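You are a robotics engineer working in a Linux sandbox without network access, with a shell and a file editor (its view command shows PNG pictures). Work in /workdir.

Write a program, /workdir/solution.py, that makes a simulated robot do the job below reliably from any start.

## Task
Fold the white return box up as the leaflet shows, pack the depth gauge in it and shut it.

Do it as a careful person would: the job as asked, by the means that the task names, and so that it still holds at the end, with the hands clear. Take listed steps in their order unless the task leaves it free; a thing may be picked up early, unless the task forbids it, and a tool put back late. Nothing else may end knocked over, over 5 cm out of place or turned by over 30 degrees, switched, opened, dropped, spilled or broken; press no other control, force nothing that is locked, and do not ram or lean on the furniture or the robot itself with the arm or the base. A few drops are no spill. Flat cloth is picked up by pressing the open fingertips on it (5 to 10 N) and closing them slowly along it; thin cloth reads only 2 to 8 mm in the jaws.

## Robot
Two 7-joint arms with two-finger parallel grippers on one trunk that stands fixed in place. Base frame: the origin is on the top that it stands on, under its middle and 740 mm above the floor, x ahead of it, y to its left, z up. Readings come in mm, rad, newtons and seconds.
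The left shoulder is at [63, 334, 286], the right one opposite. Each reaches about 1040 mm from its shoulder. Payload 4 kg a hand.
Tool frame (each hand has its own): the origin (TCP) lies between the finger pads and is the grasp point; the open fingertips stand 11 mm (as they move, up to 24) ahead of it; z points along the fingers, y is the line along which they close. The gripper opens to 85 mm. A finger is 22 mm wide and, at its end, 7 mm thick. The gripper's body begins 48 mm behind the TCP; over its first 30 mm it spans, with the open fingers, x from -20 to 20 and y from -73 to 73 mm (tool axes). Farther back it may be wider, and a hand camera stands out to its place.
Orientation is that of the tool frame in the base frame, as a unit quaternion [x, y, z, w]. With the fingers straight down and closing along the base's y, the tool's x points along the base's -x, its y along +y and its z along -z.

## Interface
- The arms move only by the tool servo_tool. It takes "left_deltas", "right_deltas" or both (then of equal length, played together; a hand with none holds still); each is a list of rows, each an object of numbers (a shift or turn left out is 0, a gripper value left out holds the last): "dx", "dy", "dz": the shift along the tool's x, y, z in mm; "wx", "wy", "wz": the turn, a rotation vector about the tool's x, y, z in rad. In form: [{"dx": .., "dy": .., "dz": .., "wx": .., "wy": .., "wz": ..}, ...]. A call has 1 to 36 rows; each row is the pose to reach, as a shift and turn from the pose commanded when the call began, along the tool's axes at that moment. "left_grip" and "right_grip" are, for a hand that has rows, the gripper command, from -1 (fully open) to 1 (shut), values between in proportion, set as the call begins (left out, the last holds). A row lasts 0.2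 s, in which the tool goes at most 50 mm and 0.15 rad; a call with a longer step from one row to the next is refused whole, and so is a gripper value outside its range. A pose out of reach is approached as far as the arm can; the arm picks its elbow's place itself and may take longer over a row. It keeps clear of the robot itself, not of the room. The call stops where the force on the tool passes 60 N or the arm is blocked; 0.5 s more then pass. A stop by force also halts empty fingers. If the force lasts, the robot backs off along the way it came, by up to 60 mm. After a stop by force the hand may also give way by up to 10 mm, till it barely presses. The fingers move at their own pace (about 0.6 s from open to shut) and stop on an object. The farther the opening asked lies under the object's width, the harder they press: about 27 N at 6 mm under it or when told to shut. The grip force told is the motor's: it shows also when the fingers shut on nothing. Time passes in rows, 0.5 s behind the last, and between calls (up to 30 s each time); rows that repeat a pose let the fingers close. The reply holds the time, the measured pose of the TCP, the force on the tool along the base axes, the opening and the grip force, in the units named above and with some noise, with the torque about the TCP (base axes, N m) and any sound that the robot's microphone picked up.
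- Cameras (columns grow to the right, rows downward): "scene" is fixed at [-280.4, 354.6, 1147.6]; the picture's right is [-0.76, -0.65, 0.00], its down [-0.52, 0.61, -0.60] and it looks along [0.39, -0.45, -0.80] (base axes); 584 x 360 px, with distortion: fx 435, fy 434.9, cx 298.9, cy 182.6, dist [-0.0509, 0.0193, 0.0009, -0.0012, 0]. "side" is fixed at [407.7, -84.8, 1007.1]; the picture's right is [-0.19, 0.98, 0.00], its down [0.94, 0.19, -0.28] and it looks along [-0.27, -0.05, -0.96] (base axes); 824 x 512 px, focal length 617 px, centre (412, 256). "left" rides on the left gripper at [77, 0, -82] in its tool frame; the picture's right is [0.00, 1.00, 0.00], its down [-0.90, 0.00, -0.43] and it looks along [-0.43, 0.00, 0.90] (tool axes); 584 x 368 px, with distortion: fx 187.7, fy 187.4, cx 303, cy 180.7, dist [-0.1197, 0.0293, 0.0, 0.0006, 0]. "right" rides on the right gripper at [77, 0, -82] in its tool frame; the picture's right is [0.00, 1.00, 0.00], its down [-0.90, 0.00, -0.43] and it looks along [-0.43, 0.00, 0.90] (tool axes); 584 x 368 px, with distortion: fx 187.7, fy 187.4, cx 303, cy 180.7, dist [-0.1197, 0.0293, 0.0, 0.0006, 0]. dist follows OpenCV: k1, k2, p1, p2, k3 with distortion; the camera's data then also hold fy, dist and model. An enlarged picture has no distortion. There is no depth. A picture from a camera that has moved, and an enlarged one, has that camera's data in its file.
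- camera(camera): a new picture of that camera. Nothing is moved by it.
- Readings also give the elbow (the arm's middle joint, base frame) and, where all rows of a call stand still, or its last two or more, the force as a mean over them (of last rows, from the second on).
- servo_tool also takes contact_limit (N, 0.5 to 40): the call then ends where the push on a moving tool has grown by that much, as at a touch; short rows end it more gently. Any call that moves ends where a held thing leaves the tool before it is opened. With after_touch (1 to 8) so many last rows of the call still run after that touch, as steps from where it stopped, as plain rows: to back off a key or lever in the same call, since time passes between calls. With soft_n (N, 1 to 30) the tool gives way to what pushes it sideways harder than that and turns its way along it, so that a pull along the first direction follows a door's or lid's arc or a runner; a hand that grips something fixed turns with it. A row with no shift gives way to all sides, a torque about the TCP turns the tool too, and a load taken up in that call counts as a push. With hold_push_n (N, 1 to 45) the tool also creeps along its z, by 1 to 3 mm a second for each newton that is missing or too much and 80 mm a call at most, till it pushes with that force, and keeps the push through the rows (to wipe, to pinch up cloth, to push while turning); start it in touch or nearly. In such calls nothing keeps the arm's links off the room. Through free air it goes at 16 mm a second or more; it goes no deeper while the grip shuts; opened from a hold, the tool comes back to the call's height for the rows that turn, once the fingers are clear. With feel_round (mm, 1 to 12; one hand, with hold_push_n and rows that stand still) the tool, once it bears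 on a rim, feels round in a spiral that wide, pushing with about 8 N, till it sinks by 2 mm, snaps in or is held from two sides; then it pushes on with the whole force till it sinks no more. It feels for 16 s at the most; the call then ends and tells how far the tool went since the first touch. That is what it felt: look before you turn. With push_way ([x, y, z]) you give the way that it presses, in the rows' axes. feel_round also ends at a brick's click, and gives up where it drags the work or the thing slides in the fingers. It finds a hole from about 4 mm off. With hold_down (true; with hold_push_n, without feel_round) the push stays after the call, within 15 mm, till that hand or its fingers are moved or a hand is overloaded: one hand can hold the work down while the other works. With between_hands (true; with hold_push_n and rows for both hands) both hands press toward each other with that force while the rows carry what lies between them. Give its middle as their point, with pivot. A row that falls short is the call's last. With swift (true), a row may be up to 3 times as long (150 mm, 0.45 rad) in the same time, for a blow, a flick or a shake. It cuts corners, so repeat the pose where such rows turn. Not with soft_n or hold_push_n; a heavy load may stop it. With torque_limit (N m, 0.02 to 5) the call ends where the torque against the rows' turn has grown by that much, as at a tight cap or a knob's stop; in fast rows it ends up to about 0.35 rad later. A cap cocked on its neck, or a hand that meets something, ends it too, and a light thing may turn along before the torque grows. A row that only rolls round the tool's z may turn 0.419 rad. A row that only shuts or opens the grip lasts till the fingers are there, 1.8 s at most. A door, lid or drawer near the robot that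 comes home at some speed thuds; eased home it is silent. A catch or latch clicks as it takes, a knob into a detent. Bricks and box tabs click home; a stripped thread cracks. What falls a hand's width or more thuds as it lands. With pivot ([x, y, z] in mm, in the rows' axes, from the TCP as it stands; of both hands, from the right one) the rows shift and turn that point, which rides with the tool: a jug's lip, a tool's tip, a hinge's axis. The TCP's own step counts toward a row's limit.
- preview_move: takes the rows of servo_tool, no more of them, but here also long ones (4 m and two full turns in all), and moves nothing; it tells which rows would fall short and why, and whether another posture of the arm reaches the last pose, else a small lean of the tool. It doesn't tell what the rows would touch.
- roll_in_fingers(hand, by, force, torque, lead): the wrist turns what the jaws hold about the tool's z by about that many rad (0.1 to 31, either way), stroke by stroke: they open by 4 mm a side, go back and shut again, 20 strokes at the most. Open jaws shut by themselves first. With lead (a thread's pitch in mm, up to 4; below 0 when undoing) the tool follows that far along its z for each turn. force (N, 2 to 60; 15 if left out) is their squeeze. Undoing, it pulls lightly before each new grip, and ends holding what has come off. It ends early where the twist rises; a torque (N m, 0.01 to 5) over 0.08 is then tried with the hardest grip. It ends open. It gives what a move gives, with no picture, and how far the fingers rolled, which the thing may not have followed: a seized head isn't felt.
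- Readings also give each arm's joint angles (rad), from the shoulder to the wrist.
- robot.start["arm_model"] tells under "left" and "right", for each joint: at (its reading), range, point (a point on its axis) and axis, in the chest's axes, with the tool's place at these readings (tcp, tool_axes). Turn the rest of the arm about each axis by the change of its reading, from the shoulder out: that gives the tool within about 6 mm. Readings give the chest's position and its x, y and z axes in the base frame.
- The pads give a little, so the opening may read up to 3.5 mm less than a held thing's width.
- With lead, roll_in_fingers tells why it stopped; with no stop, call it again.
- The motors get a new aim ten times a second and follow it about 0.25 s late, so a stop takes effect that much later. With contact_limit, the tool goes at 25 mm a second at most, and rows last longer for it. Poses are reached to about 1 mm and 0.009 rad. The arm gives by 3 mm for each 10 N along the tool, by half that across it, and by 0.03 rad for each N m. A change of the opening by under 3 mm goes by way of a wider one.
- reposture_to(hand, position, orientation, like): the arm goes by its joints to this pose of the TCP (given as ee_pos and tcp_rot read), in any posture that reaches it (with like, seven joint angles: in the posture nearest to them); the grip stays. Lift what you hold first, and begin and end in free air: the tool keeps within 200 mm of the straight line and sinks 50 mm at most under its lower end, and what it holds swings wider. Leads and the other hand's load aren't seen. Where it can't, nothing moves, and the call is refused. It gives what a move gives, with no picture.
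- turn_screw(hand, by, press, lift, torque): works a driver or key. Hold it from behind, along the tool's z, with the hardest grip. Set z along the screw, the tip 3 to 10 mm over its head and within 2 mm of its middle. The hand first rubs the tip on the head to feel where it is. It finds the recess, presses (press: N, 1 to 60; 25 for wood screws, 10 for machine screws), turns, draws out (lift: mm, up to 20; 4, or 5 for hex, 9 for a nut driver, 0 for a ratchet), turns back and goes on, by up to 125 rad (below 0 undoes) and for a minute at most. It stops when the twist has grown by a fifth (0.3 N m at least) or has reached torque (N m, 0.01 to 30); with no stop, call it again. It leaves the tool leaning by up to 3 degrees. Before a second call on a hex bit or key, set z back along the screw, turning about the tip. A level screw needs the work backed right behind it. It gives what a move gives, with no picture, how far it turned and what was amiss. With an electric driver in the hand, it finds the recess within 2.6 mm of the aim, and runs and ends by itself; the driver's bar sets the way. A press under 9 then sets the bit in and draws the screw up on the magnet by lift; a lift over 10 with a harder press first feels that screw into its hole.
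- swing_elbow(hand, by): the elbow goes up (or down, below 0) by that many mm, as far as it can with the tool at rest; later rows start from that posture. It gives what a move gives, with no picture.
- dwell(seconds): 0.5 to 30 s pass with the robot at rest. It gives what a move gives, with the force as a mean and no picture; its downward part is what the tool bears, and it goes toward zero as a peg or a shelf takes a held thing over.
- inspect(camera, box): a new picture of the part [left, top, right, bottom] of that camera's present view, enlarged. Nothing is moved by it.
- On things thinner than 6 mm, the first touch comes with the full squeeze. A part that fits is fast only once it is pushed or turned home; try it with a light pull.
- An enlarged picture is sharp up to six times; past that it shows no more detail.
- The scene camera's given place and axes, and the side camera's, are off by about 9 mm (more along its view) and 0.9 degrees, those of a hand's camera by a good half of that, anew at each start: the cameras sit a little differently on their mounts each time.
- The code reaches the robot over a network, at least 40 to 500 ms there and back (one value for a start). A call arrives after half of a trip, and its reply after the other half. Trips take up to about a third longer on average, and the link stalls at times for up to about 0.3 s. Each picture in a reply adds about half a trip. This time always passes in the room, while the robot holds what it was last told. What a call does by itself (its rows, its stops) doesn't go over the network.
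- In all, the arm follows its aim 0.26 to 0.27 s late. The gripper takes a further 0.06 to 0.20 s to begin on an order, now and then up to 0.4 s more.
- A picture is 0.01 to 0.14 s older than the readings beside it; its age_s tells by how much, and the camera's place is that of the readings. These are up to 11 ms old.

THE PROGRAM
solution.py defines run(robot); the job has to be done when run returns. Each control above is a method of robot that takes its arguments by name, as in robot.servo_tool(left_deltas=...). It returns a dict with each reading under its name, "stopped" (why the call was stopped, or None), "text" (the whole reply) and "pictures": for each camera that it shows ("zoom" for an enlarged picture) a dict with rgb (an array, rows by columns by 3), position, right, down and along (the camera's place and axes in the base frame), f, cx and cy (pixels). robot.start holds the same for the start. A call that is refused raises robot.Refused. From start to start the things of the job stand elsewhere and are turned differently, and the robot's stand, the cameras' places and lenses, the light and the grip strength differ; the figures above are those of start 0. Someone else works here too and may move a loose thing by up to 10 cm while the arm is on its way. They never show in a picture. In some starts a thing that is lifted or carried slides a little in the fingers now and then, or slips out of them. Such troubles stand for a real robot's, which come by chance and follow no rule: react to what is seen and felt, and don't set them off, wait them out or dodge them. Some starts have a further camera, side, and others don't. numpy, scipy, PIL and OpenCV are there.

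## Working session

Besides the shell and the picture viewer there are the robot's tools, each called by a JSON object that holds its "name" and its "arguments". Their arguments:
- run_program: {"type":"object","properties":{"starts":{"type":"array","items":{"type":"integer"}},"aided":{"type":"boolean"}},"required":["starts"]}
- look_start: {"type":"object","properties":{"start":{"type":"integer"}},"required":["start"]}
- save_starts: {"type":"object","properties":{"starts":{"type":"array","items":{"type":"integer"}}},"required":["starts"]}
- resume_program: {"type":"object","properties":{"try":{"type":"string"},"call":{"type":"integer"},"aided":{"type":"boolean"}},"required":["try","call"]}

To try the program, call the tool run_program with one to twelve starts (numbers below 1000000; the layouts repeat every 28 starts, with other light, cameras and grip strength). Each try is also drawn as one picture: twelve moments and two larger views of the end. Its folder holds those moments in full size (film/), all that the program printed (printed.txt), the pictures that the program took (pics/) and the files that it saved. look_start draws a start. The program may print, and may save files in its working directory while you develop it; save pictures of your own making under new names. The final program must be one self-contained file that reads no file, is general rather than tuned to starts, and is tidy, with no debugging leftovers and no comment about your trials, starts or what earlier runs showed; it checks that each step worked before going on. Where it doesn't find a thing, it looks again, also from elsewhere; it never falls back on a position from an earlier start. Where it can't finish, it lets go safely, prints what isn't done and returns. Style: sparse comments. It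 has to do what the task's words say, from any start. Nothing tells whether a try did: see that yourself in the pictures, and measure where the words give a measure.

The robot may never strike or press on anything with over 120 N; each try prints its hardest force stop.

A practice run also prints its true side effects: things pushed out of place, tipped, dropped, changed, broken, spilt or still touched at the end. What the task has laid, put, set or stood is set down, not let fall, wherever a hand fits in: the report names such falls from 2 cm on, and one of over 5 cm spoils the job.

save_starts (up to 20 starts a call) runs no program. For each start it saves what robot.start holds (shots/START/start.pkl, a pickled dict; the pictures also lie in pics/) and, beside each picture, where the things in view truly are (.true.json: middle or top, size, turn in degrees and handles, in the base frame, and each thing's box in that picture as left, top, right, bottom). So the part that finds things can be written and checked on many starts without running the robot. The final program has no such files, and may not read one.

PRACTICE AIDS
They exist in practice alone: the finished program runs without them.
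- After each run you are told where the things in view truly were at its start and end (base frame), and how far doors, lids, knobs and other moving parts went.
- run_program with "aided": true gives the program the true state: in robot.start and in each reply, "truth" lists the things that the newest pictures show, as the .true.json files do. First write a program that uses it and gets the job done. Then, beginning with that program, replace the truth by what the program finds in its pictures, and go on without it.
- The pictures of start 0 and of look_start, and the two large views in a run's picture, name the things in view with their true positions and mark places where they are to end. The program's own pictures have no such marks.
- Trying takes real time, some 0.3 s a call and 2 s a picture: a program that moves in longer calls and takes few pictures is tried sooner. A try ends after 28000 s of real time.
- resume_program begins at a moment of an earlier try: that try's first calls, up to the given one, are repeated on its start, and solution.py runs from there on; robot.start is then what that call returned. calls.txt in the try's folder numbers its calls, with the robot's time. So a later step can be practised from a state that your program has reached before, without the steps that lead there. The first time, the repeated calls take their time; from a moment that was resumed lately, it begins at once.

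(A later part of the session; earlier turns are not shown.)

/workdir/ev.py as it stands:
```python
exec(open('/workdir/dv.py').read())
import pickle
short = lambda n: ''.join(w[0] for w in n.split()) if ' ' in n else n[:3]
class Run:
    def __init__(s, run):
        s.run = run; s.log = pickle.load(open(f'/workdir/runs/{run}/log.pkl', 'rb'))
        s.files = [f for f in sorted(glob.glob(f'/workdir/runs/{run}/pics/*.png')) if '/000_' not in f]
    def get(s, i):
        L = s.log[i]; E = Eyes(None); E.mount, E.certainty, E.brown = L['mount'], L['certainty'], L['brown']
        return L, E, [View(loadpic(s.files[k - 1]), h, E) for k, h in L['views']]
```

```bash
cd /workdir && for s in 2 1 16 13; do echo == $s; grep '^wings' runs/074_start$s/probe.txt | cut -c1-200; done
```

```text
== 2
wings 16 p140 l -63,74,129 o85 F 0,0,0 r 54,-57,46 o0 F -0,-1,12 | -0,1 -1 bac 76 lid 20 fla 70 lw 58 rw 59 ls 90 rs 89
wings 16 p141 l -63,32,109 o85 F -0,1,1 r 54,-57,46 o0 F -0,-1,12 | -0,1 -1 bac 91 lid 31 fla 70 lw 58 rw 59 ls 90 rs 89
wings 16 p142 l -68,20,102 o85 F -1,1,0 r 54,-57,46 o0 F -0,-1,13 | -0,1 -1 bac 91 lid 30 fla 70 lw 58 rw 59 ls 90 rs 89
wings 16 p143 l -68,21,102 o85 F -1,1,0 r 55,-56,53 o0 F -0,-0,-0 | 0,-1 -1 bac 91 lid 30 fla 70 lw 58 rw 59 ls 90 rs 89
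wings 16 p144 l -68,22,102 o85 F 0,1,1 r 118,4,92 o0 F -0,0,-0 | 0,-1 0 bac 91 lid 30 fla 70 lw 58 rw 59 ls 90 rs 89
wings 16 p145 l -42,49,101 o85 F -4,1,3 r 80,13,93 o0 F 3,-1,-0 | 9,-21 8 bac 84 lid 25 fla 70 lw 72 rw 106 ls 90 rs 89
wings 16 p146 l -41,37,89 o85 F -2,1,3 r 79,2,80 o0 F 2,-1,-0 | 8,-21 8 bac 87 lid 34 fla 70 lw 75 rw 108 ls 90 rs 89
wings 16 p147 l -41,28,76 o85 F -1,1,3 r 78,-7,66 o0 F 2,0,-1 | 8,-19 9 bac 91 lid 43 fla 70 lw 75 rw 110 ls 90 rs 89
wings 16 p148 l -45,33,76 o85 F -0,1,1 r 99,-6,65 o0 F 1,-0,-0 | -1,-24 9 bac 91 lid 40 fla 70 lw 61 rw 68 ls 90 rs 89
wings 16 p149 l -45,33,75 o85 F -1,1,2 r 126,-11,75 o0 F 1,-0,-0 | -1,-24 9 bac 91 lid 40 fla 70 lw 61 rw 63 ls 90 rs 89
wings 16 p150 l -43,50,76 o85 F -0,1,2 r 125,5,75 o0 F 0,0,0 | 3,-39 9 bac 91 lid 43 fla 70 lw 59 rw 63 ls 90 rs 89
wings 16 p151 l -43,105,97 o85 F -0,0,0 r 123,50,75 o0 F 0,1,-0 | 10,-78 7 bac 66 lid 25 fla 70 lw 59 rw 63 ls 90 rs 89
wings 17 p158 l -61,72,131 o85 F 0,1,-0 r 54,-58,46 o0 F -0,0,15 | 0,0 -0 bac 72 lid 26 fla 70 lw 58 rw 63 ls 90 rs 89
wings 17 p159 l -62,30,109 o85 F 0,0,1 r 54,-58,46 o0 F -0,-0,14 | 0,0 -0 bac 90 lid 33 fla 70 lw 58 rw 63 ls 89 rs 89
wings 17 p160 l -65,19,102 o85 F -0,1,0 r 55,-57,46 o0 F -1,-1,15 | -0,-0 -0 bac 90 lid 32 fla 70 lw 58 rw 63 ls 89 rs 89
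wings 17 p161 l -65,19,102 o85 F -0,1,0 r 55,-58,53 o0 F 0,-0,0 | -0,-0 -0 bac 90 lid 32 fla 70 lw 58 rw 63 ls 89 rs 89
wings 17 p162 l -65,19,102 o85 F 0,1,1 r 119,5,93 o0 F -1,-1,-0 | -0,-0 -0 bac 90 lid 32 fla 70 lw 58 rw 63 ls 89 rs 89
wings 17 p163 l -40,28,102 o85 F -4,1,1 r 85,9,94 o0 F 4,-1,-0 | 1,-8 1 bac 86 lid 33 fla 70 lw 91 rw 101 ls 89 rs 89
wings 17 p164 l -38,17,90 o85 F -3,0,1 r 85,-1,80 o0 F 4,-1,1 | 1,-8 1 bac 86 lid 45 fla 70 lw 94 rw 102 ls 89 rs 89
wings 17 p165 l -37,7,77 o85 F -3,-0,1 r 85,-9,66 o0 F 3,-1,1 | 1,-7 1 bac 88 lid 54 fla 70 lw 95 rw 101 ls 89 rs 89
wings 17 p166 l -46,8,77 o85 F 0,1,1 r 101,-8,66 o0 F -0,0,0 | -2,-8 1 bac 90 lid 51 fla 70 lw 86 rw 85 ls 89 rs 89
wings 17 p167 l -46,8,77 o85 F -0,1,1 r 128,-8,76 o0 F 0,0,0 | -2,-8 1 bac 90 lid 51 fla 70 lw 86 rw 85 ls 89 rs 89
wings 17 p168 l -42,11,77 o85 F 0,1,2 r 127,-6,76 o0 F -0,0,-0 | -1,-10 1 bac 91 lid 61 fla 70 lw 86 rw 86 ls 89 rs 89
wings 17 p169 l -44,28,98 o85 F -0,1,0 r 127,-6,76 o0 F 0,-0,-0 | -1,-10 1 bac 90 lid 55 fla 70 lw 86 rw 86 ls 89 rs 89
== 1
wings 18 p150 l 0,-59,15 o9 F 1,0,6 r 5,181,255 o0 F -0,-0,0 | -1,1 0 bac 46 lid 14 fla 70 lw 62 rw 58 ls 89 rs 89
wings 18 p157 l -56,-59,47 o0 F 1,-1,11 r 60,70,130 o85 F 1,0,0 | 0,1 0 bac 77 lid 20 fla 70 lw 62 rw 58 ls 89 rs 89
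wings 18 p158 l -55,-58,47 o0 F 1,-1,10 r 60,31,108 o85 F -1,1,0 | 0,-0 0 bac 91 lid 32 fla 70 lw 62 rw 58 ls 89 rs 89
wings 18 p159 l -54,-59,47 o0 F 0,-1,10 r 64,21,102 o85 F 1,1,1 | 0,-0 -1 bac 91 lid 30 fla 70 lw 62 rw 58 ls 89 rs 89
wings 18 p160 l -55,-57,53 o0 F 0,-0,-0 r 64,22,102 o85 F 0,0,1 | 1,-1 -1 bac 91 lid 29 fla 70 lw 62 rw 58 ls 89 rs 89
wings 18 p161 l -120,4,95 o0 F -1,-0,1 r 64,23,102 o85 F -0,1,1 | 1,-1 -1 bac 91 lid 29 fla 70 lw 62 rw 58 ls 89 rs 89
wings 18 p162 l -107,10,96 o0 F -0,0,-0 r 62,33,102 o78 F -0,1,1 | -1,-11 -3 bac 90 lid 24 fla 70 lw 62 rw 58 ls 89 rs 89
wings 18 p163 l -101,17,95 o0 F -1,0,-0 r 57,48,103 o73 F 1,1,1 | -2,-23 -6 bac 85 lid 22 fla 70 lw 66 rw 61 ls 89 rs 89
wings 18 p164 l -91,19,95 o0 F -1,-0,0 r 55,54,102 o66 F 2,0,0 | -6,-27 -8 bac 82 lid 22 fla 70 lw 84 rw 73 ls 89 rs 89
wings 18 p165 l -81,20,95 o0 F -3,1,-0 r 55,54,101 o59 F 3,0,1 | -8,-27 -8 bac 82 lid 23 fla 70 lw 106 rw 84 ls 89 rs 89
wings 18 p166 l -79,7,81 o0 F -2,-1,0 r 54,42,90 o59 F 3,0,3 | -8,-26 -9 bac 84 lid 32 fla 70 lw 108 rw 85 ls 89 rs 89
wings 18 p167 l -78,-1,67 o0 F -2,-0,0 r 54,34,77 o59 F 2,-0,3 | -9,-26 -9 bac 91 lid 36 fla 70 lw 108 rw 85 ls 89 rs 89
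wings 18 p168 l -97,-2,67 o0 F 0,-0,0 r 61,43,77 o58 F 1,0,1 | -3,-31 -11 bac 91 lid 30 fla 70 lw 63 rw 61 ls 89 rs 89
wings 18 p169 l -123,-6,75 o0 F 1,-0,-0 r 60,43,77 o58 F 1,-0,1 | -3,-31 -11 bac 91 lid 30 fla 70 lw 63 rw 61 ls 89 rs 89
wings 18 p170 l -115,16,75 o0 F 0,-0,0 r 54,87,77 o58 F -0,0,0 | -21,-64 -18 bac 78 lid 23 fla 70 lw 62 rw 59 ls 89 rs 89
wings 18 p171 l -115,19,75 o0 F -0,-0,0 r 50,101,100 o58 F -0,1,-0 | -21,-65 -17 bac 73 lid 22 fla 70 lw 62 rw 59 ls 89 rs 89
wings 19 p176 l -98,-238,225 o0 F -0,-0,-0 r -0,-59,14 o9 F -0,0,-0 | 0,0 1 bac 48 lid 17 fla 70 lw 62 rw 59 ls 89 rs 89
wings 19 p183 l 60,72,130 o85 F 0,1,-0 r -54,-59,46 o0 F -0,1,11 | 0,0 -0 bac 76 lid 22 fla 70 lw 62 rw 59 ls 89 rs 89
wings 19 p184 l 60,31,108 o85 F 0,1,1 r -54,-59,46 o0 F -0,1,11 | 0,0 -0 bac 91 lid 32 fla 70 lw 62 rw 59 ls 89 rs 89
wings 19 p185 l 66,20,101 o85 F -0,1,0 r -53,-60,46 o0 F -1,1,12 | 0,0 -0 bac 91 lid 31 fla 70 lw 62 rw 59 ls 89 rs 89
wings 19 p186 l 66,20,101 o85 F 1,1,1 r -54,-56,52 o0 F -1,-0,-1 | -0,-1 -0 bac 91 lid 31 fla 70 lw 62 rw 59 ls 89 rs 89
wings 19 p187 l 66,20,101 o85 F -1,2,1 r -118,1,94 o0 F 1,-1,0 | -0,-1 -0 bac 91 lid 31 fla 70 lw 62 rw 59 ls 89 rs 89
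wings 19 p188 l 65,26,101 o79 F -0,1,0 r -105,6,93 o0 F -0,-0,-0 | -2,-6 -1 bac 90 lid 28 fla 70 lw 62 rw 59 ls 89 rs 89
wings 19 p189 l 61,29,101 o73 F 1,0,1 r -99,5,93 o0 F -1,0,-0 | -2,-8 -2 bac 90 lid 28 fla 70 lw 70 rw 61 ls 89 rs 88
wings 19 p190 l 58,33,101 o66 F 1,0,1 r -92,9,95 o0 F -1,0,0 | -1,-12 -2 bac 89 lid 27 fla 70 lw 82 rw 73 ls 89 rs 88
wings 19 p191 l 54,32,101 o59 F 2,1,0 r -85,9,94 o0 F -3,-0,1 | -1,-12 -2 bac 88 lid 28 fla 70 lw 100 rw 94 ls 89 rs 88
wings 19 p192 l 53,21,89 o59 F 2,-1,2 r -84,-3,81 o0 F -3,-1,1 | -1,-11 -3 bac 90 lid 38 fla 70 lw 102 rw 94 ls 89 rs 88
wings 19 p193 l 52,14,76 o59 F 2,-0,2 r -84,-10,66 o0 F -2,-1,0 | -1,-11 -3 bac 90 lid 49 fla 70 lw 100 rw 95 ls 89 rs 88
wings 19 p194 l 59,16,75 o58 F -0,1,1 r -101,-11,67 o0 F -0,-0,-0 | 5,-13 -4 bac 91 lid 48 fla 70 lw 84 rw 83 ls 89 rs 88
wings 19 p195 l 59,17,75 o58 F -0,2,2 r -128,-11,76 o0 F -0,0,-0 | 5,-14 -4 bac 91 lid 48 fla 70 lw 84 rw 83 ls 89 rs 88
wings 19 p196 l 53,22,77 o58 F 0,-0,4 r -126,-10,76 o0 F 0,-0,0 | 3,-16 -5 bac 91 lid 58 fla 70 lw 86 rw 85 ls 89 rs 88
wings 19 p197 l 51,40,98 o58 F 0,-0,1 r -126,-10,76 o0 F -0,-0,-1 | 3,-16 -5 bac 90 lid 51 fla 70 lw 85 rw 84 ls 89 rs 88
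== 16
wings 17 p158 l 82,2,14 o3 F -0,-0,0 r -218,-230,226 o66 F -0,0,-0 | 3,-2 -0 bac 45 lid 14 fla 68 lw 56 rw 57 ls 89 rs 90
wings 17 p163 l -1,-58,14 o10 F 0,-0,-0 r -186,260,226 o66 F -0,-0,0 | 0,-0 0 bac 45 lid 14 fla 68 lw 56 rw 57 ls 88 rs 90
wings 17 p168 l 0,-59,14 o10 F -0,0,0 r -140,261,226 o66 F 0,0,0 | -1,2 -0 bac 44 lid 13 fla 68 lw 56 rw 57 ls 88 rs 90
wings 17 p175 l 55,-58,47 o0 F 1,1,13 r -62,73,129 o85 F -1,0,1 | 1,0 0 bac 77 lid 19 fla 68 lw 56 rw 57 ls 88 rs 90
wings 17 p176 l 55,-58,47 o0 F 1,0,14 r -63,32,108 o85 F 0,1,2 | 1,0 0 bac 91 lid 31 fla 68 lw 56 rw 57 ls 88 rs 90
wings 17 p177 l 55,-57,47 o0 F -0,-0,12 r -67,21,101 o85 F -1,0,0 | 1,-1 0 bac 91 lid 30 fla 68 lw 56 rw 57 ls 89 rs 90
wings 17 p178 l 54,-56,54 o0 F 1,1,0 r -67,23,102 o85 F 0,-0,1 | 1,-2 1 bac 91 lid 29 fla 68 lw 56 rw 57 ls 89 rs 90
wings 17 p179 l 116,1,95 o0 F -0,-0,-0 r -67,24,102 o85 F 0,1,2 | 1,-2 1 bac 91 lid 29 fla 68 lw 56 rw 57 ls 89 rs 90
wings 17 p180 l 79,12,96 o0 F 3,-1,0 r -43,50,100 o85 F -4,0,1 | 10,-23 9 bac 85 lid 24 fla 68 lw 67 rw 108 ls 88 rs 90
wings 17 p181 l 78,-0,82 o0 F 2,-1,-0 r -41,38,90 o85 F -2,1,4 | 9,-22 10 bac 88 lid 33 fla 68 lw 72 rw 111 ls 88 rs 90
wings 17 p182 l 78,-8,66 o0 F 2,-1,-0 r -41,30,77 o85 F -2,0,4 | 9,-21 10 bac 91 lid 42 fla 68 lw 72 rw 112 ls 88 rs 90
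wings 17 p183 l 98,-6,67 o0 F -0,-0,-0 r -45,36,75 o85 F 0,1,1 | 1,-26 10 bac 91 lid 39 fla 68 lw 58 rw 72 ls 88 rs 90
wings 17 p184 l 125,-11,77 o0 F -1,-1,1 r -45,36,75 o85 F -1,1,0 | 1,-26 10 bac 91 lid 38 fla 68 lw 58 rw 65 ls 88 rs 90
wings 17 p185 l 122,-1,76 o0 F -0,0,0 r -42,48,76 o85 F 0,1,2 | 5,-37 11 bac 91 lid 46 fla 68 lw 56 rw 65 ls 88 rs 90
wings 17 p186 l 122,36,76 o0 F 1,-1,0 r -40,98,99 o85 F 0,1,0 | 12,-72 10 bac 68 lid 27 fla 68 lw 56 rw 65 ls 88 rs 90
wings 18 p191 l 1,-59,14 o10 F 0,0,0 r -87,345,234 o85 F 0,-0,-0 | -1,1 -0 bac 48 lid 22 fla 68 lw 56 rw 65 ls 88 rs 90
wings 18 p198 l 54,-60,46 o0 F 0,0,14 r -62,71,130 o85 F 0,1,1 | 1,1 -0 bac 71 lid 27 fla 68 lw 56 rw 65 ls 89 rs 90
wings 18 p199 l 54,-60,46 o0 F 0,1,14 r -63,31,108 o85 F -0,0,1 | 1,1 -0 bac 88 lid 34 fla 68 lw 56 rw 65 ls 89 rs 90
wings 18 p200 l 54,-60,46 o0 F -1,1,14 r -68,19,102 o85 F 0,1,1 | 1,1 -0 bac 89 lid 33 fla 68 lw 56 rw 65 ls 89 rs 90
wings 18 p201 l 54,-59,53 o0 F 0,0,0 r -68,19,102 o85 F -0,-0,1 | 1,1 -0 bac 89 lid 33 fla 68 lw 56 rw 65 ls 89 rs 90
wings 18 p202 l 118,1,94 o0 F 0,-1,-1 r -68,19,102 o85 F 0,0,0 | 1,1 -0 bac 89 lid 33 fla 68 lw 56 rw 65 ls 89 rs 90
wings 18 p203 l 82,7,94 o0 F 3,-1,-1 r -45,27,103 o86 F -4,1,2 | 7,-7 1 bac 85 lid 34 fla 68 lw 78 rw 108 ls 89 rs 90
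wings 18 p204 l 83,-5,81 o0 F 3,-1,-1 r -43,16,90 o85 F -3,1,2 | 6,-7 2 bac 86 lid 45 fla 68 lw 81 rw 107 ls 89 rs 90
wings 18 p205 l 82,-13,66 o0 F 3,-1,-0 r -41,7,76 o86 F -2,1,3 | 6,-5 2 bac 88 lid 54 fla 68 lw 85 rw 106 ls 89 rs 90
wings 18 p206 l 102,-12,66 o0 F 0,-0,-0 r -47,9,76 o85 F 1,0,0 | -2,-7 2 bac 90 lid 52 fla 68 lw 85 rw 86 ls 89 rs 90
wings 18 p207 l 128,-14,76 o0 F -0,-1,-0 r -47,9,76 o85 F -0,0,1 | -2,-7 2 bac 90 lid 52 fla 68 lw 85 rw 86 ls 89 rs 90
wings 18 p208 l 129,-12,76 o0 F -0,-0,0 r -42,12,78 o85 F -0,1,3 | -2,-9 2 bac 91 lid 60 fla 68 lw 86 rw 87 ls 89 rs 89
wings 18 p209 l 129,-12,76 o0 F -0,-0,0 r -42,27,99 o85 F -0,-0,0 | -2,-9 2 bac 88 lid 50 fla 68 lw 83 rw 84 ls 88 rs 89
== 13
wings 17 p184 l -2,179,256 o0 F -0,0,0 r 34,-58,15 o10 F -0,-0,0 | 0,1 1 bac 45 lid 14 fla 68 lw 55 rw 58 ls 89 rs 89
wings 17 p189 l 1,-58,13 o10 F 0,0,4 r -265,-156,222 o36 F -0,0,-0 | -1,-0 0 bac 44 lid 14 fla 68 lw 55 rw 58 ls 89 rs 89
wings 17 p196 l 61,72,131 o85 F 1,-0,0 r -55,-57,47 o0 F 1,0,13 | -0,1 -0 bac 76 lid 20 fla 68 lw 55 rw 58 ls 89 rs 89
wings 17 p197 l 62,32,109 o85 F -1,1,1 r -55,-57,47 o0 F 0,1,12 | -0,1 -0 bac 91 lid 31 fla 68 lw 55 rw 58 ls 89 rs 89
wings 17 p198 l 67,20,102 o85 F -0,2,0 r -55,-57,47 o0 F 0,1,12 | -0,1 -0 bac 91 lid 30 fla 68 lw 55 rw 58 ls 89 rs 89
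wings 17 p199 l 67,24,102 o85 F 1,1,1 r -56,-54,54 o0 F -1,-0,0 | -0,-2 -1 bac 91 lid 28 fla 68 lw 55 rw 58 ls 89 rs 89
wings 17 p200 l 67,24,102 o85 F 1,0,0 r -120,2,93 o0 F -0,-0,1 | -0,-2 -1 bac 91 lid 28 fla 68 lw 55 rw 58 ls 89 rs 89
wings 17 p201 l 64,38,102 o78 F 0,0,0 r -106,8,94 o0 F -1,-0,-0 | -3,-13 -4 bac 88 lid 24 fla 68 lw 56 rw 58 ls 89 rs 89
wings 17 p202 l 57,60,102 o72 F 0,1,0 r -100,20,94 o0 F -0,-0,0 | -5,-31 -8 bac 80 lid 22 fla 68 lw 55 rw 58 ls 89 rs 89
wings 17 p203 l 55,67,102 o66 F 2,1,1 r -91,23,93 o0 F -2,-1,0 | -9,-36 -10 bac 76 lid 21 fla 68 lw 70 rw 62 ls 89 rs 89
wings 17 p204 l 56,81,102 o58 F 1,0,0 r -74,28,94 o0 F -0,0,0 | -21,-43 -15 bac 72 lid 20 fla 68 lw 55 rw 60 ls 89 rs 89
wings 17 p205 l 56,76,90 o58 F 1,1,-0 r -71,16,82 o0 F -1,-1,5 | -23,-45 -18 bac 60 lid 44 fla 68 lw 60 rw 58 ls 89 rs 89
wings 17 p206 l 50,95,77 o58 F 0,0,0 r -64,14,65 o0 F 0,0,0 | -37,-58 -29 bac 61 lid 35 fla 68 lw 55 rw 58 ls 89 rs 89
wings 17 p207 l 61,101,76 o58 F -0,-0,0 r -75,8,65 o0 F 0,-0,0 | -37,-58 -29 bac 60 lid 31 fla 68 lw 55 rw 58 ls 89 rs 89
wings 17 p208 l 61,101,76 o58 F -1,-0,0 r -99,-5,75 o0 F 1,1,0 | -37,-58 -29 bac 60 lid 31 fla 68 lw 55 rw 58 ls 89 rs 89
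wings 17 p209 l 55,99,77 o58 F 0,0,0 r -99,-5,75 o0 F 0,-0,-0 | -37,-58 -29 bac 69 lid 34 fla 68 lw 55 rw 58 ls 89 rs 89
wings 17 p210 l 46,113,99 o58 F -0,1,0 r -99,-5,75 o0 F 1,1,0 | -37,-58 -29 bac 64 lid 32 fla 68 lw 55 rw 58 ls 89 rs 89
wings 18 p215 l 1,-59,14 o10 F 1,0,2 r -180,-141,337 o0 F -0,-0,0 | -0,0 -0 bac 49 lid 26 fla 68 lw 55 rw 58 ls 89 rs 89
wings 18 p222 l 53,-57,46 o0 F 0,1,14 r -63,72,130 o85 F -1,-0,-0 | 2,-0 -0 bac 68 lid 32 fla 68 lw 55 rw 58 ls 89 rs 89
wings 18 p223 l 53,-57,46 o0 F 2,0,14 r -63,32,109 o85 F -0,0,1 | 2,-0 -0 bac 83 lid 41 fla 68 lw 55 rw 58 ls 89 rs 89
wings 18 p224 l 53,-57,46 o0 F 1,0,14 r -68,20,102 o85 F -0,0,-0 | 2,-0 -0 bac 84 lid 40 fla 68 lw 55 rw 58 ls 89 rs 89
wings 18 p225 l 54,-56,53 o0 F 1,-0,0 r -68,20,102 o85 F 0,0,0 | 2,-0 -0 bac 84 lid 40 fla 68 lw 55 rw 58 ls 89 rs 89
wings 18 p226 l 117,3,93 o0 F 0,-0,0 r -68,20,102 o85 F 0,-0,0 | 2,-0 -0 bac 84 lid 40 fla 68 lw 55 rw 58 ls 89 rs 89
wings 18 p227 l 105,6,93 o0 F 0,0,0 r -65,25,101 o78 F 1,0,0 | 3,-4 1 bac 82 lid 40 fla 68 lw 55 rw 58 ls 89 rs 89
wings 18 p228 l 100,17,93 o0 F 0,-0,-0 r -61,28,102 o72 F -1,0,1 | -0,-10 -2 bac 79 lid 42 fla 68 lw 67 rw 61 ls 89 rs 89
wings 18 p229 l 93,16,93 o0 F 2,-0,0 r -58,30,101 o66 F -2,0,0 | 1,-11 -1 bac 79 lid 41 fla 68 lw 78 rw 76 ls 89 rs 89
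wings 18 p230 l 88,17,93 o0 F 4,0,0 r -53,30,101 o59 F -3,0,1 | -2,-12 -1 bac 79 lid 42 fla 68 lw 98 rw 91 ls 89 rs 89
wings 18 p231 l 88,6,79 o0 F 3,0,1 r -51,18,89 o59 F -3,-1,1 | -2,-11 -1 bac 78 lid 54 fla 68 lw 100 rw 91 ls 89 rs 89
wings 18 p232 l 88,-3,65 o0 F 3,-0,1 r -51,9,76 o59 F -3,0,1 | -2,-10 -1 bac 81 lid 62 fla 68 lw 100 rw 90 ls 89 rs 89
wings 18 p233 l 100,-2,65 o0 F 0,0,0 r -63,10,76 o59 F 0,0,0 | -2,-11 -1 bac 82 lid 60 fla 68 lw 86 rw 86 ls 89 rs 89
wings 18 p234 l 128,-0,75 o0 F -0,-0,0 r -63,10,76 o59 F -0,0,1 | -2,-11 -1 bac 82 lid 60 fla 68 lw 86 rw 86 ls 89 rs 89
wings 18 p235 l 127,-2,75 o0 F 0,-0,-0 r -57,13,77 o59 F -1,-0,3 | -1,-12 -0 bac 88 lid 63 fla 68 lw 86 rw 86 ls 89 rs 89
wings 18 p236 l 127,-2,75 o0 F -0,1,1 r -56,30,99 o59 F 1,-0,0 | -1,-12 -0 bac 86 lid 54 fla 68 lw 84 rw 84 ls 89 rs 89
```

```bash
cd /workdir && for s in 4 25 17 11 20; do echo == $s; sed -n '/^11 BACK/,$p' runs/074_start$s/printed.txt | cut -c1-170 | head -40; done; cat mb.py
```

```text
== 4
11 BACK WALL t950 240,200,310 l1 r28
  L44n  [-0.2 -2.5 -0. ] 
  L45   bac 48/46 lid 13/15 
12 DEPTH GAUGE t999 240,200,310 r0 r30
  gauge 197,-544,270 -> 236,196,310
  L48  [-1.9 -2.5 -0.4] 
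  > 261,198,430 off 
  > 299,179,450 off 
13 WINGS t1131 299,179,450 r2 r20
   elbow r 140 -> 51 2.2s
  L53n FAILED  tilt 3
   heard thud
  L54 FAILED [ 148.    85.1 -146.3] bac 46/45 lw 61/58 lid 14/14 rw 61/53 tilt 54
  L55 FAILED [ 148.    85.1 -146.3] bac 46/45 lw 61/58 lid 14/14 rw 61/53 tilt 54
  L56 FAILED [ 148.    85.1 -146.3] bac 46/45 lw 61/58 lid 14/14 rw 61/53 tilt 54
  L57 FAILED [ 148.    85.1 -146.3] bac 46/45 lw 61/58 lid 14/14 rw 61/53 tilt 54
  L58 FAILED [ 148.    85.1 -146.3] bac 46/45 lw 61/58 lid 14/14 rw 61/53 tilt 54
Stopped: the box was lost from sight. Not done: wings, flap and lid.
real 2324 cpu 322 elbows 11 [86.9 33.1  1.9]
== 25
11 BACK WALL t1411 181,-138,-80 l2 r27
   elbow r 106 -> 51 1.9s
  L75   bac 48/46 lid 12/15 
  > 180,-60,-80 off 
12 DEPTH GAUGE t1499 180,-60,-80 r0 r30
  gauge 206,-544,270 -> 175,-59,460
  > 222,23,49 off 
  > 260,39,90 off 
13 WINGS t1623 260,39,90 l1 r9
  L85n FAILED  tilt 10
  L86  [-103.4   32.4   72.3] bac 85/38 lw 85/51 rw 85/55 lid 25/11 
  L87 FAILED [-103.4   32.4   72.3] bac 85/38 lw 85/51 rw 85/55 lid 25/11 
  L88 FAILED [-103.4   32.4   72.3] bac 85/38 lw 85/51 rw 85/55 lid 25/11 
  L89 FAILED [-103.4   32.4   72.3] bac 85/38 lw 85/51 rw 85/55 lid 25/11 
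  L90 FAILED [-103.4   32.4   72.3] bac 85/38 lw 85/51 rw 85/55 lid 25/11 
  L91 FAILED [-103.4   32.4   72.3] bac 85/38 lw 85/51 rw 85/55 lid 25/11 
Stopped: the box was lost from sight. Not done: wings, flap and lid.
real 2898 cpu 317 elbows 20 [85.9 42.2  1.6]
== 17
11 BACK WALL t1153 239,159,-51 l1 r17
  L53   lw 73/58 rw 73/58 
  L54n FAILED  lw 73/58 rw 73/58 
  L55   lw 73/58 bac 46/46 lid 14/14 rw 73/58 
12 DEPTH GAUGE t1203 239,159,-51 r0 r19
  L56n   lw 73/58 rw 73/58 
   stop row 13 (right hand): the force on the tool changed by as much as was asked; the -0,-0,-0 -0,0,1 carry_gauge set_down
  gauge 247,-500,270 -> 236,157,309
  L57  [-2.7 -0.7 -0.4] lw 73/58 rw 73/58 
  L58  [-3.  -1.7 -0.2] lw 73/58 rw 73/58 
  L59   lw 73/58 rw 73/58 
  > 239,59,69 off 
  L60  [-2.   0.1 -1.2] lw 73/58 rw 73/58 
  L61  [-2.  -0.3 -0.3] lw 73/58 rw 73/58 
  > 275,23,89 off 
13 WINGS t1335 275,23,89 l1 r16
  L62   lw 73/58 rw 73/58 
  L63n   lw 73/58 rw 73/58 
   heard thud, thud
  L64  [ 177.5 -134.5  -38. ] lw 75/86 bac 77/85 lid 25/24 rw 85/58 tilt 150
   elbow r 71 -> 71 1.2s
  L65 FAILED [ 177.5 -134.5  -38. ] rw 85/58 tilt 150
  L66 FAILED [ 177.5 -134.5  -38. ] rw 85/58 tilt 150
  L67 FAILED [ 177.5 -134.5  -38. ] rw 85/58 tilt 150
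  L68 FAILED [ 177.5 -134.5  -38. ] rw 85/58 tilt 150
  L69 FAILED [ 177.5 -134.5  -38. ] rw 85/58 tilt 150
Stopped: the box was lost from sight. Not done: wings, flap and lid.
real 2495 cpu 282 elbows 12 [91.2 41.2  1.9]
== 11
11 BACK WALL t958 282,-278,-118 r5 r25
  L60  [-1.6  1.3 -0.4] lid 13/14 bac 45/45 
12 DEPTH GAUGE t996 280,-277,-118 l0 r25
  gauge 203,0,270 -> 277,-274,241
  L62  [ 2.8  0.3 -0.5] 
  L64  [ 2.7 -1.6  0.4] 
  > 360,-399,-120 off 
13 WINGS t1086 360,-399,-120 r3 r26
  L67   lw 61/61 lid 22/22 rw 55/56 bac 49/49 
  L68  [-8.5  8.   0.2] 
  L69  [-9.1  6.   0.3] 
  > 351,-391,-120 off -9,9,0
13 WINGS t1195 351,-391,-120 r3 r21
wings: a wing stands on the wall
  L72 FAILED [ 10.  -13.6   7.8] lw 61/103 lid 14/18 rw 61/65 bac 46/39 tilt 51
  L73 FAILED [ 11.  -13.6   7.8] lw 61/103 lid 14/18 rw 61/65 bac 46/39 tilt 51
  L74  [2.1 0.2 0.2] lw 69/69 lid 13/17 rw 61/65 bac 33/31 
  > 365,-401,-119 off 
13 WINGS t1339 365,-401,-119 r3 r21
  L79  [ 1.6 -0.7 -0. ] lw 69/69 lid 30/30 rw 64/63 bac 50/50 
13 WINGS t1392 358,-403,-120 r3 r23
  L82   lw 79/69 lid 34/33 rw 65/63 bac 49/50 
Stopped: dev abort. Not done: wings, flap and lid.
real 2678 cpu 331 elbows 12 [80.  36.2  1.6]
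== 20
11 BACK WALL t959 367,76,-58 l0 r30
  L49   lid 17/13 bac 44/46 
12 DEPTH GAUGE t1001 367,76,-58 l0 r30
  gauge 597,700,180 -> 364,74,122
13 WINGS t1062 367,77,-58 l0 r30
   REACH ['left hand out of reach, approached as far as the arm can: row 5 (row 5: joint 4 at its end (1 is at the shoulder); short by 4.0 mm and 0.0 rad)']
wings: a pose was out of reach
  L54   lw 58/56 lid 23/24 bac 50/49 rw 60/63 
   elbow l 364 -> 75 3.3s
  > 318,22,-50 off 
13 WINGS t1176 318,22,-50 l0 r29
   REACH ['left hand out of reach, approached as far as the arm can: row 3 (row 3: joint 4, 5 at its end (1 is at the shoulder); short by 4.0 mm and 0.0 rad)']
wings: a pose was out of reach
  L59 FAILED [38.  37.9 -1.4] lw 61/71 lid 14/19 bac 46/37 rw 61/87 tilt 39
  L60 FAILED [38.  37.9 -1.4] lw 61/71 lid 14/19 bac 46/37 rw 61/88 tilt 39
   REACH ['left hand out of reach, approached as far as the arm can: row 28 (row 28: joint 6, 7 at its end (1 is at the shoulder); short by 7.0 mm and 0.157 rad)']
   REACH ['left hand out of reach, approached as far as the arm can: row 1']
   elbow l 413 -> 408 1.1s
   REACH ['left hand out of reach, approached as far as the arm can: row 1 (row 1: joint 6, 7 at its end (1 is at the shoulder); short by 6.0 mm and 0.0 rad)']
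   REACH ['left hand out of reach, approached as far as the arm can: row 1 (row 1: joint 6, 7 at its end (1 is at the shoulder); short by 19.0 mm and 0.0 rad)']
  L61   lw 57/56 lid 10/22 bac 49/42 rw 62/63 
13 WINGS t1311 297,-6,-50 l0 r15
  L64   lw 85/86 lid 56/54 bac 89/90 rw 85/86 
14 FLAP AND LID t1386 291,-8,-47 l2 r3
  L67   fla 88/95 lid 91/83 bac 90/90 
The box is folded, packed and shut.
real 2540 cpu 247 elbows 17 [108.2  58.2   1.7]
"""python3 mb.py RUN LOOK_A LOOK_B: the moves between two looks, fingertips in the true box frame of look A."""
exec(open('/workdir/ev.py').read())
run, a, b = sys.argv[1], int(sys.argv[2]), int(sys.argv[3]); r = Run(run); M = pickle.load(open(f'runs/{run}/moves.pkl', 'rb'))
tp = r.log[a]['truth'][0]; tp = r.log[a]['place'] if tp is None else tp; B = rot_z(tp[2]).T; I = lambda v: ','.join('%.0f' % x for x in v); last = {}
for i, m in enumerate(M):
    if 'left_ee_pos' in m and r.log[a]['time'] < m['time'] <= r.log[b]['time']:
        out = []
        for h in HANDS:
            R = Rotation.from_quat(m[h + '_tcp_rot']).as_matrix(); o = m[h + '_opening']
            tip = B @ (vec(*m[h + '_ee_pos']) + R[:, 2] * finger_reach(o) - tp * vec(1, 1, 0))
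            out.append('%s %s o%.0f F %s' % (h[0], I(tip), o, I(B @ vec(*m.get(h + '_mean force', m[h + '_contact_force'])))))
        print(i + 1, m['by'][-1], ' | '.join(out), (m['stopped'] or '')[11:60], m.get('heard') or '')
for L in r.log[a:b + 1]:
    if L['truth'][0] is not None: print(I(box_pose(tp, (L['truth'][0] * vec(1, 1, 0), np.eye(3)))[0][:2]), I([wrap(L['truth'][0][2] - tp[2])]), {short(n): round(v) for n, v in L['truth'][1].items() if n in ('back', 'lid', 'flap', 'left wing', 'right wing', 'front', 'top', 'inner')})
```

```bash
cd /workdir && cat src/d_plan.py
```

```text
# ---------------------------------------------------------------- planning

HOVER, GRASP_Z, CARRY_Z, OVER_WALL_Z = 215, 22, 34, 71


def walls(folds):
    """The points of standing walls that a hand can pinch, with the hand's heading."""
    sides = [(84 * sx, 0, 90) for sx, side in SIDES.items() if folds.get(f'{side} side', 0) > 59]
    return [(x, -58, 0) for x in (0, -35, 35) if folds.get('front', 0) > 75] + sides


def handles(folds):
    """Poses that slide the box, by a wall or else by pressing on a panel, and the least radius that they can turn it on."""
    panels = (0, 0, 0, 150), (0, 0, 90, 150), (0, 157, 0, 140), (0, 157, 90, 140), (101, 0, 0, 60), (-101, 0, 0, 60), (0, -126, 90, 80), (0, 229, 90, 60)
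    return ([(finger((x, y, 14), heading + k), 0) for x, y, heading in walls(folds) for k in (0, 180)] or
            [(tip_at((x, y, CARD), tool(heading + k), (0, 0, finger_reach(85))), radius) for x, y, heading, radius in panels for k in (0, 180)])


def gauge_pose(place, z, lean):
    """The hand on the gauge at (x, y, heading), leaning along its length."""
    return vec(*place[:2], z + abs(lean) / 7), rot_z(place[2]) @ tool(0, (lean, 0))


def penalty(room):
    return np.clip(15 - room, 0, None) / 2 + 4 * np.clip(-room, 0, 20)


def nearest(grid, place):
    offset = grid - place
    return np.unravel_index((norm(offset[..., :2]) + 2 * abs(wrap(offset[..., 2]))).argmin(), grid.shape[:3])


def distances(toll, start):
    """What it costs to get from the start to each cell of a grid over x, y and turn."""
    far, strides = np.full(toll.shape, np.inf), norm(ground((0, 0), (1, 1), 1)[:, :, None] + np.outer((-1, 0, 1), (0, 0, 1)))
    far[start] = 0
    for _ in range(max(toll.shape) + 15):
        around = np.pad(np.pad(far, ((0, 0), (0, 0), (1, 1)), 'wrap'), ((1, 1), (1, 1), (0, 0)), 'edge')
        far = np.minimum(far, ndimage.grey_erosion(around, structure=-strides)[1:-1, 1:-1, 1:-1] + toll)
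    return far


def course(grid, far, goal):
    cells = [goal]
    while True:
        near = [(i, j, k % far.shape[2]) for i, j, k in np.array(cells[0]) + list(itertools.product((0, -1, 1), repeat=3))
                if 0 <= i < far.shape[0] and 0 <= j < far.shape[1]]
        at = min(near, key=lambda n: far[n])
        if not 0 < far[at] < far[cells[0]]:
            return np.array([grid[n] for n in cells])
        cells.insert(0, at)


class Stance:
    """One way to do a step: poses in the box frame that the working and the holding hand must reach."""

    def __init__(self, work, hold, way=None):
        self.work, self.hold, self.way = work, hold, way


class Planner:
    """Chooses where the box lies for each step, how it gets there, and how the hands travel."""
    AMPLE = 30

    def __init__(self, arms, card, table):
        self.arms, self.card, self.table, self.tolls = arms, card, table, {}
        self.grid = np.stack(np.meshgrid(np.arange(80., 661, 20), np.arange(-560., 561, 20), np.arange(0., 360, 10),
                                         indexing='ij'), -1)

    def room(self, h, pose):
        centres, radii = self.arms.balls(h, *pose)
        return np.minimum(self.arms.ease(h, *pose, centres, radii), (self.table.clearance(centres[..., :12, :]) - radii[:12]).min(-1))

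    def work_room(self, h, pose):
        """The room, or less where the hand has fallen short before."""
        hand = self.arms.balls(h, *pose)[0][..., :9, :2]
        return np.min([self.room(h, pose)] + [norm(hand - spot).max(-1) - 25 for spot in self.arms.barred[h]], 0)

    def box_room(self, places, folds):
        borne = place_points(places, vec((70, -50, 0), (-70, -50, 0), (50, 90, 0), (-50, 90, 0)))
        room = np.minimum(self.table.inside(borne).min(-1), self.AMPLE)
        live = room > -20
        points = place_points(places[live], self.card.outline(vec(0, 0, 0), folds))
        feet = norm(points[..., None, :2] - self.arms.feet).min(-1) - FOOT - 3
        feet = np.where(points[..., 2] > 2 * CARD, feet, np.maximum(feet + 15, 15 + feet / 10))
        room[live] = np.minimum(room[live], np.minimum(feet, self.table.clearance(points) - 5).min(-1))
        return room

    def step_room(self, places, step, least=-40):
        """The best margin that the step has at each place, and the index of the choice that gives it."""
        base = np.minimum(self.box_room(places, step.before), self.box_room(places, step.after))
        base = np.minimum(base, self.table.inside(place_points(places, step.borne)).min(-1))
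        if step.sequel:
            base = np.minimum(base, self.step_room(places, step.sequel, least)[0])
        best, choice = np.full(len(places), float(least)), np.zeros(len(places), int)
        for index, (h, stance) in enumerate(step.choices):
            room, g = base - 0.3 * index, OTHER[h]
            tests = [{g: p} for p in stance.hold] + [{h: p} for p in stance.work]
            tests += [{k: above(p[0], HOVER)} for k, p in ((h, stance.work), (g, stance.hold)) if p]
            tests += [{h: a, g: b} for a, b in zip(stance.work, stance.hold + stance.hold[-1:] * len(stance.work))]
            tests += [{h: above(stance.work[0], HOVER), g: above(b, z)} for b in stance.hold[:1] for z in (0, HOVER)]
            tests += [{h: raised(stance.work[-1], 180), g: raised(b, 180)} for b in stance.hold[-1:]]
            for test in tests:
                live = room > best
                poses = {k: place_pose(places[live], p) for k, p in test.items()}
                margin = self.arms.apart(poses, skip=8) if len(poses) == 2 else self.work_room(*poses.popitem())
                room[live] = np.minimum(room[live], margin)
            choice[room > best] = index
            best = np.maximum(best, room)
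        return best, choice

    def handle_room(self, h, places, handle, radius):
        pose = place_pose(places, handle)
        room = np.minimum(self.work_room(h, pose), self.room(h, place_pose(places, above(handle, HOVER))) + 5)
        return np.minimum(room, self.table.inside(pose[0]) - 55) if radius else room

    def toll(self, folds):
        """How awkward it is to slide the box through each place of the grid."""
        key = (*(folds.get(n, 0) > 30 for n in ('left front ear', 'flap', 'back')), *walls(folds))
        if key not in self.tolls:
            room = self.box_room(self.grid, folds)
            places, reach = self.grid[room > -20], np.full(np.sum(room > -20), -60.)
            for (handle, radius), h in itertools.product(handles(folds), HANDS):
                live = reach < 15
                reach[live] = np.maximum(reach[live], self.handle_room(h, places[live], handle, radius))
            room[room > -20] = np.minimum(room[room > -20], reach)
            self.tolls[key] = penalty(room)
        return self.tolls[key]

    def goal(self, place, steps):
        """The grid's index of a place that suits the first step, and as many of the next as may be."""
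        toll = self.toll(steps[0].before)
        far = distances(toll, nearest(self.grid, place))
        cells = np.random.default_rng(0).permutation(np.flatnonzero(toll < 7))
        for count in (4000, 30000):
            cells_tried = cells[:count]
            places = self.grid.reshape(-1, 3)[cells_tried]
            room = self.step_room(places, steps[0], -15)[0]
            if np.sum(room > 18) >= 10:
                break
        worth = 3 * np.minimum(room, 18) + 0.3 * room - 0.4 * far.flat[cells_tried]
        for step in steps[1:]:
            live = room > 8
            room[live] = np.minimum(room[live], self.step_room(places[live], step, 8)[0])
            worth += 8 * np.clip((room - 8) / 12, 0, 1)
        return np.unravel_index(cells_tried[worth.argmax()], far.shape)

    def box_course(self, place, folds, goal):
        return course(self.grid, distances(self.toll(folds), nearest(self.grid, place)), goal)

    def hop(self, place, folds, places):
        """The longest straight slide along the places that one hand can make: hand, handle and line."""
        options = []
        for k, goal in enumerate(places):
            change = vec(*(goal - place)[:2], wrap(goal[2] - place[2]))
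            line = place + np.linspace(0, 1, 16)[:, None] * change
            if k and (norm(change[:2]) > 230 or abs(change[2]) > 130):
                break
            loss = min(self.box_room(np.r_[[place], places[:k + 1]], folds).min(), 10) - self.box_room(line, folds).min()
            for (handle, radius), h in itertools.product(handles(folds), HANDS):
                room = self.handle_room(h, line, handle, radius).min()
                slip = radius * np.radians(abs(change[2])) - norm(np.diff(place_pose(line, handle)[0], axis=0)).sum()
                options.append((k + 2 * min(room, 5) + min(room, 40) / 50 - 2 * max(0, loss - 4) - max(0, slip) / 4, h, handle, line))
        return max(options, key=lambda o: o[0])[1:]

    def grasps(self, h, gauge, rim):
        """The ways to take the gauge, as (room, flip, lean)."""
        for flip, lean in itertools.product((0, 180), (0, 15, -15, 30, -30)):
            poses = stacked([gauge_pose(gauge + (0, 0, flip), z, lean) for z in (GRASP_Z, HOVER)])
            yield min(self.work_room(h, poses).min(), self.off_card(h, poses, rim)), flip, lean

    def off_card(self, h, poses, rim):
        centres, radii = self.arms.balls(h, *poses)
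        return (norm(centres[:, 1:7, None] - rim) - radii[1:7, None]).min()

    def takers(self, gauge, rim):
        room = {h: max(self.grasps(h, gauge, rim))[0] for h in HANDS}
        return [h for h in HANDS if room[h] >= min(10, max(room.values()))]

    def carry(self, gauge, rim, ends):
        """A low way for the gauge to the best of the ends (x, y, heading): the hand, its lean, and (x, y, heading, z) along it."""
        spots, options = ground((250, 0), (500, 800), 20, CARRY_Z)[:, :, None], []
        gap = lambda points, others: norm(points[..., None, :2] - others[:, :2]).min(-1, initial=1e3)
        free = np.minimum(gap(spots, rim[rim[:, 2] > 47]) - 100, gap(spots, self.arms.feet) - FOOT - 60)
        near_wall = lambda points: gap(points, rim[rim[:, 2] > 8]) < 80
        risk = 4 * (self.table.inside(spots) < 25) + near_wall(spots)
        for h in HANDS:
            S, grasps = self.arms.shoulder[h], list(self.grasps(h, gauge, rim))
            far = distances(risk + penalty(np.minimum(free, self.room(h, (spots, rot_z(bearing(spots - S)) @ tool(0))))), nearest(spots, gauge))
            for rank, end in enumerate(ends):
                cell = nearest(spots, end)
                track = np.r_[[gauge], course(spots, far, cell)[:-1], [end]]
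                heights = np.where(near_wall(track), OVER_WALL_Z, CARRY_Z)
                for room, flip, lean in sorted(grasps, key=lambda g: abs(g[2]) / 4 - min(g[0], 25))[:5]:
                    headings = vec(gauge[2] + flip, end[2])
                    rolls = wrap(headings - bearing(track[[0, -1]] - S))
                    track[:, 2] = bearing(track - S) + np.interp(range(len(track)), (0, max(1, len(track) - 6)), rolls)
                    poses = stacked([gauge_pose(p, z, lean) for p, z in zip(track, heights)] + [gauge_pose(end, HOVER, lean)])
                    room = min(25, room, self.work_room(h, poses).min(), self.off_card(h, poses, rim) + 10)
                    cost = far[cell] / 6 + abs(rolls[1] - rolls[0]) / 60 + rank / 10 + abs(lean) / 5
                    options.append((room + min(room, 0) - cost, h, lean, np.c_[track, heights]))
        return max(options, key=lambda o: o[0])[1:]

    def parking(self, gauge, places):
        """Places for the gauge well away from these places of the box."""
        spots = ground((250, 0), (350, 700), 50, GRASP_Z).reshape(-1, 3)
        room = np.min([norm(spots[:, None, :2] - places[:, :2]).min(1) - 330, self.table.inside(spots) - 50,
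                       self.table.clearance(spots) - 110, norm(spots[:, None, :2] - self.arms.feet).min(1) - FOOT - 110], 0)
        reach = np.max([self.room(h, (spots, rot_z(bearing(spots - S)) @ tool(0))) for h, S in self.arms.shoulder.items()], 0)
        room = np.minimum(np.minimum(room, 3 * reach), 40)
        spots = sorted(spots[room > room.max() - 20], key=lambda spot: norm(spot[:2] - gauge[:2]))
        return [vec(*spot[:2], heading) for spot in spots[::1 + len(spots) // 12] for heading in (-90, 0, 90)]

    def aside(self, h, others):
        """A pose for the hand, clear of the other hand's poses."""
        S, options = self.arms.shoulder[h], []
        for r, a, z in itertools.product((320, 420), range(-105, 106, 15), (HOVER + 30, 360)):
            pose = vec(*(S[:2] + r * vec(*cs(a))), z), tool(a)
            room = min(2 * self.room(h, pose), self.arms.apart({h: (pose[0][None], pose[1][None]), OTHER[h]: others}).min(), 70)
            options.append((room - 0.03 * norm(pose[0] - self.arms.aim[h][0]), pose))
        return max(options, key=lambda o: o[0])[1]

    def routes(self, goals, then):
        """Moves that bring the hands to their goals; then holds poses that one of them takes afterwards."""
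        def route(h, start, goal, height):
            start = above(start, height)
            arcs = [[start, *self.arms.swing(h, start, above(goal, height), 14, bulge), goal] for bulge in (0, 60, -60, 120)]
            return max(arcs, key=lambda arc: min(self.room(h, stacked(arc[2:-2])).min(), 10))

        plans = [[goals]] + [[{h: goals[h]}, {g: goals[g]}] for h, g in itertools.permutations(goals, 2)]
        for h, g in ((h, OTHER[h]) for h in goals):
            swept = stacked(route(h, self.arms.aim[h], goals[h], HOVER) + then.get(h, []))
            plans.append([{g: self.aside(g, swept)}, {h: goals[h]}] + [{g: goals[g]} for _ in {g} & set(goals)])
        options = []
        for plan, height in itertools.product(plans, (HOVER, 280, 345)):
            now, legs, cost = dict(self.arms.aim), [], len(plan) + height / 100
            for leg in plan:
                legs.append({h: route(h, now[h], goal, height) for h, goal in leg.items()})
                poses = {h: stacked(legs[-1].get(h, [now[h]])) for h in HANDS}
                for room in (self.arms.apart(poses) - 10, *(self.room(h, poses[h]) for h in leg)):
                    toll = penalty(room)
                    cost += toll.max() - max(toll[0], toll[-1]) + toll.mean() / len(plan)
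                now.update(leg)
            for h, later in then.items():
                cost += 2 * penalty(self.arms.apart({h: stacked(later), OTHER[h]: now[OTHER[h]]}).min() - 20)
            options.append((cost, legs))
        return min(options, key=lambda o: o[0])[1]
```

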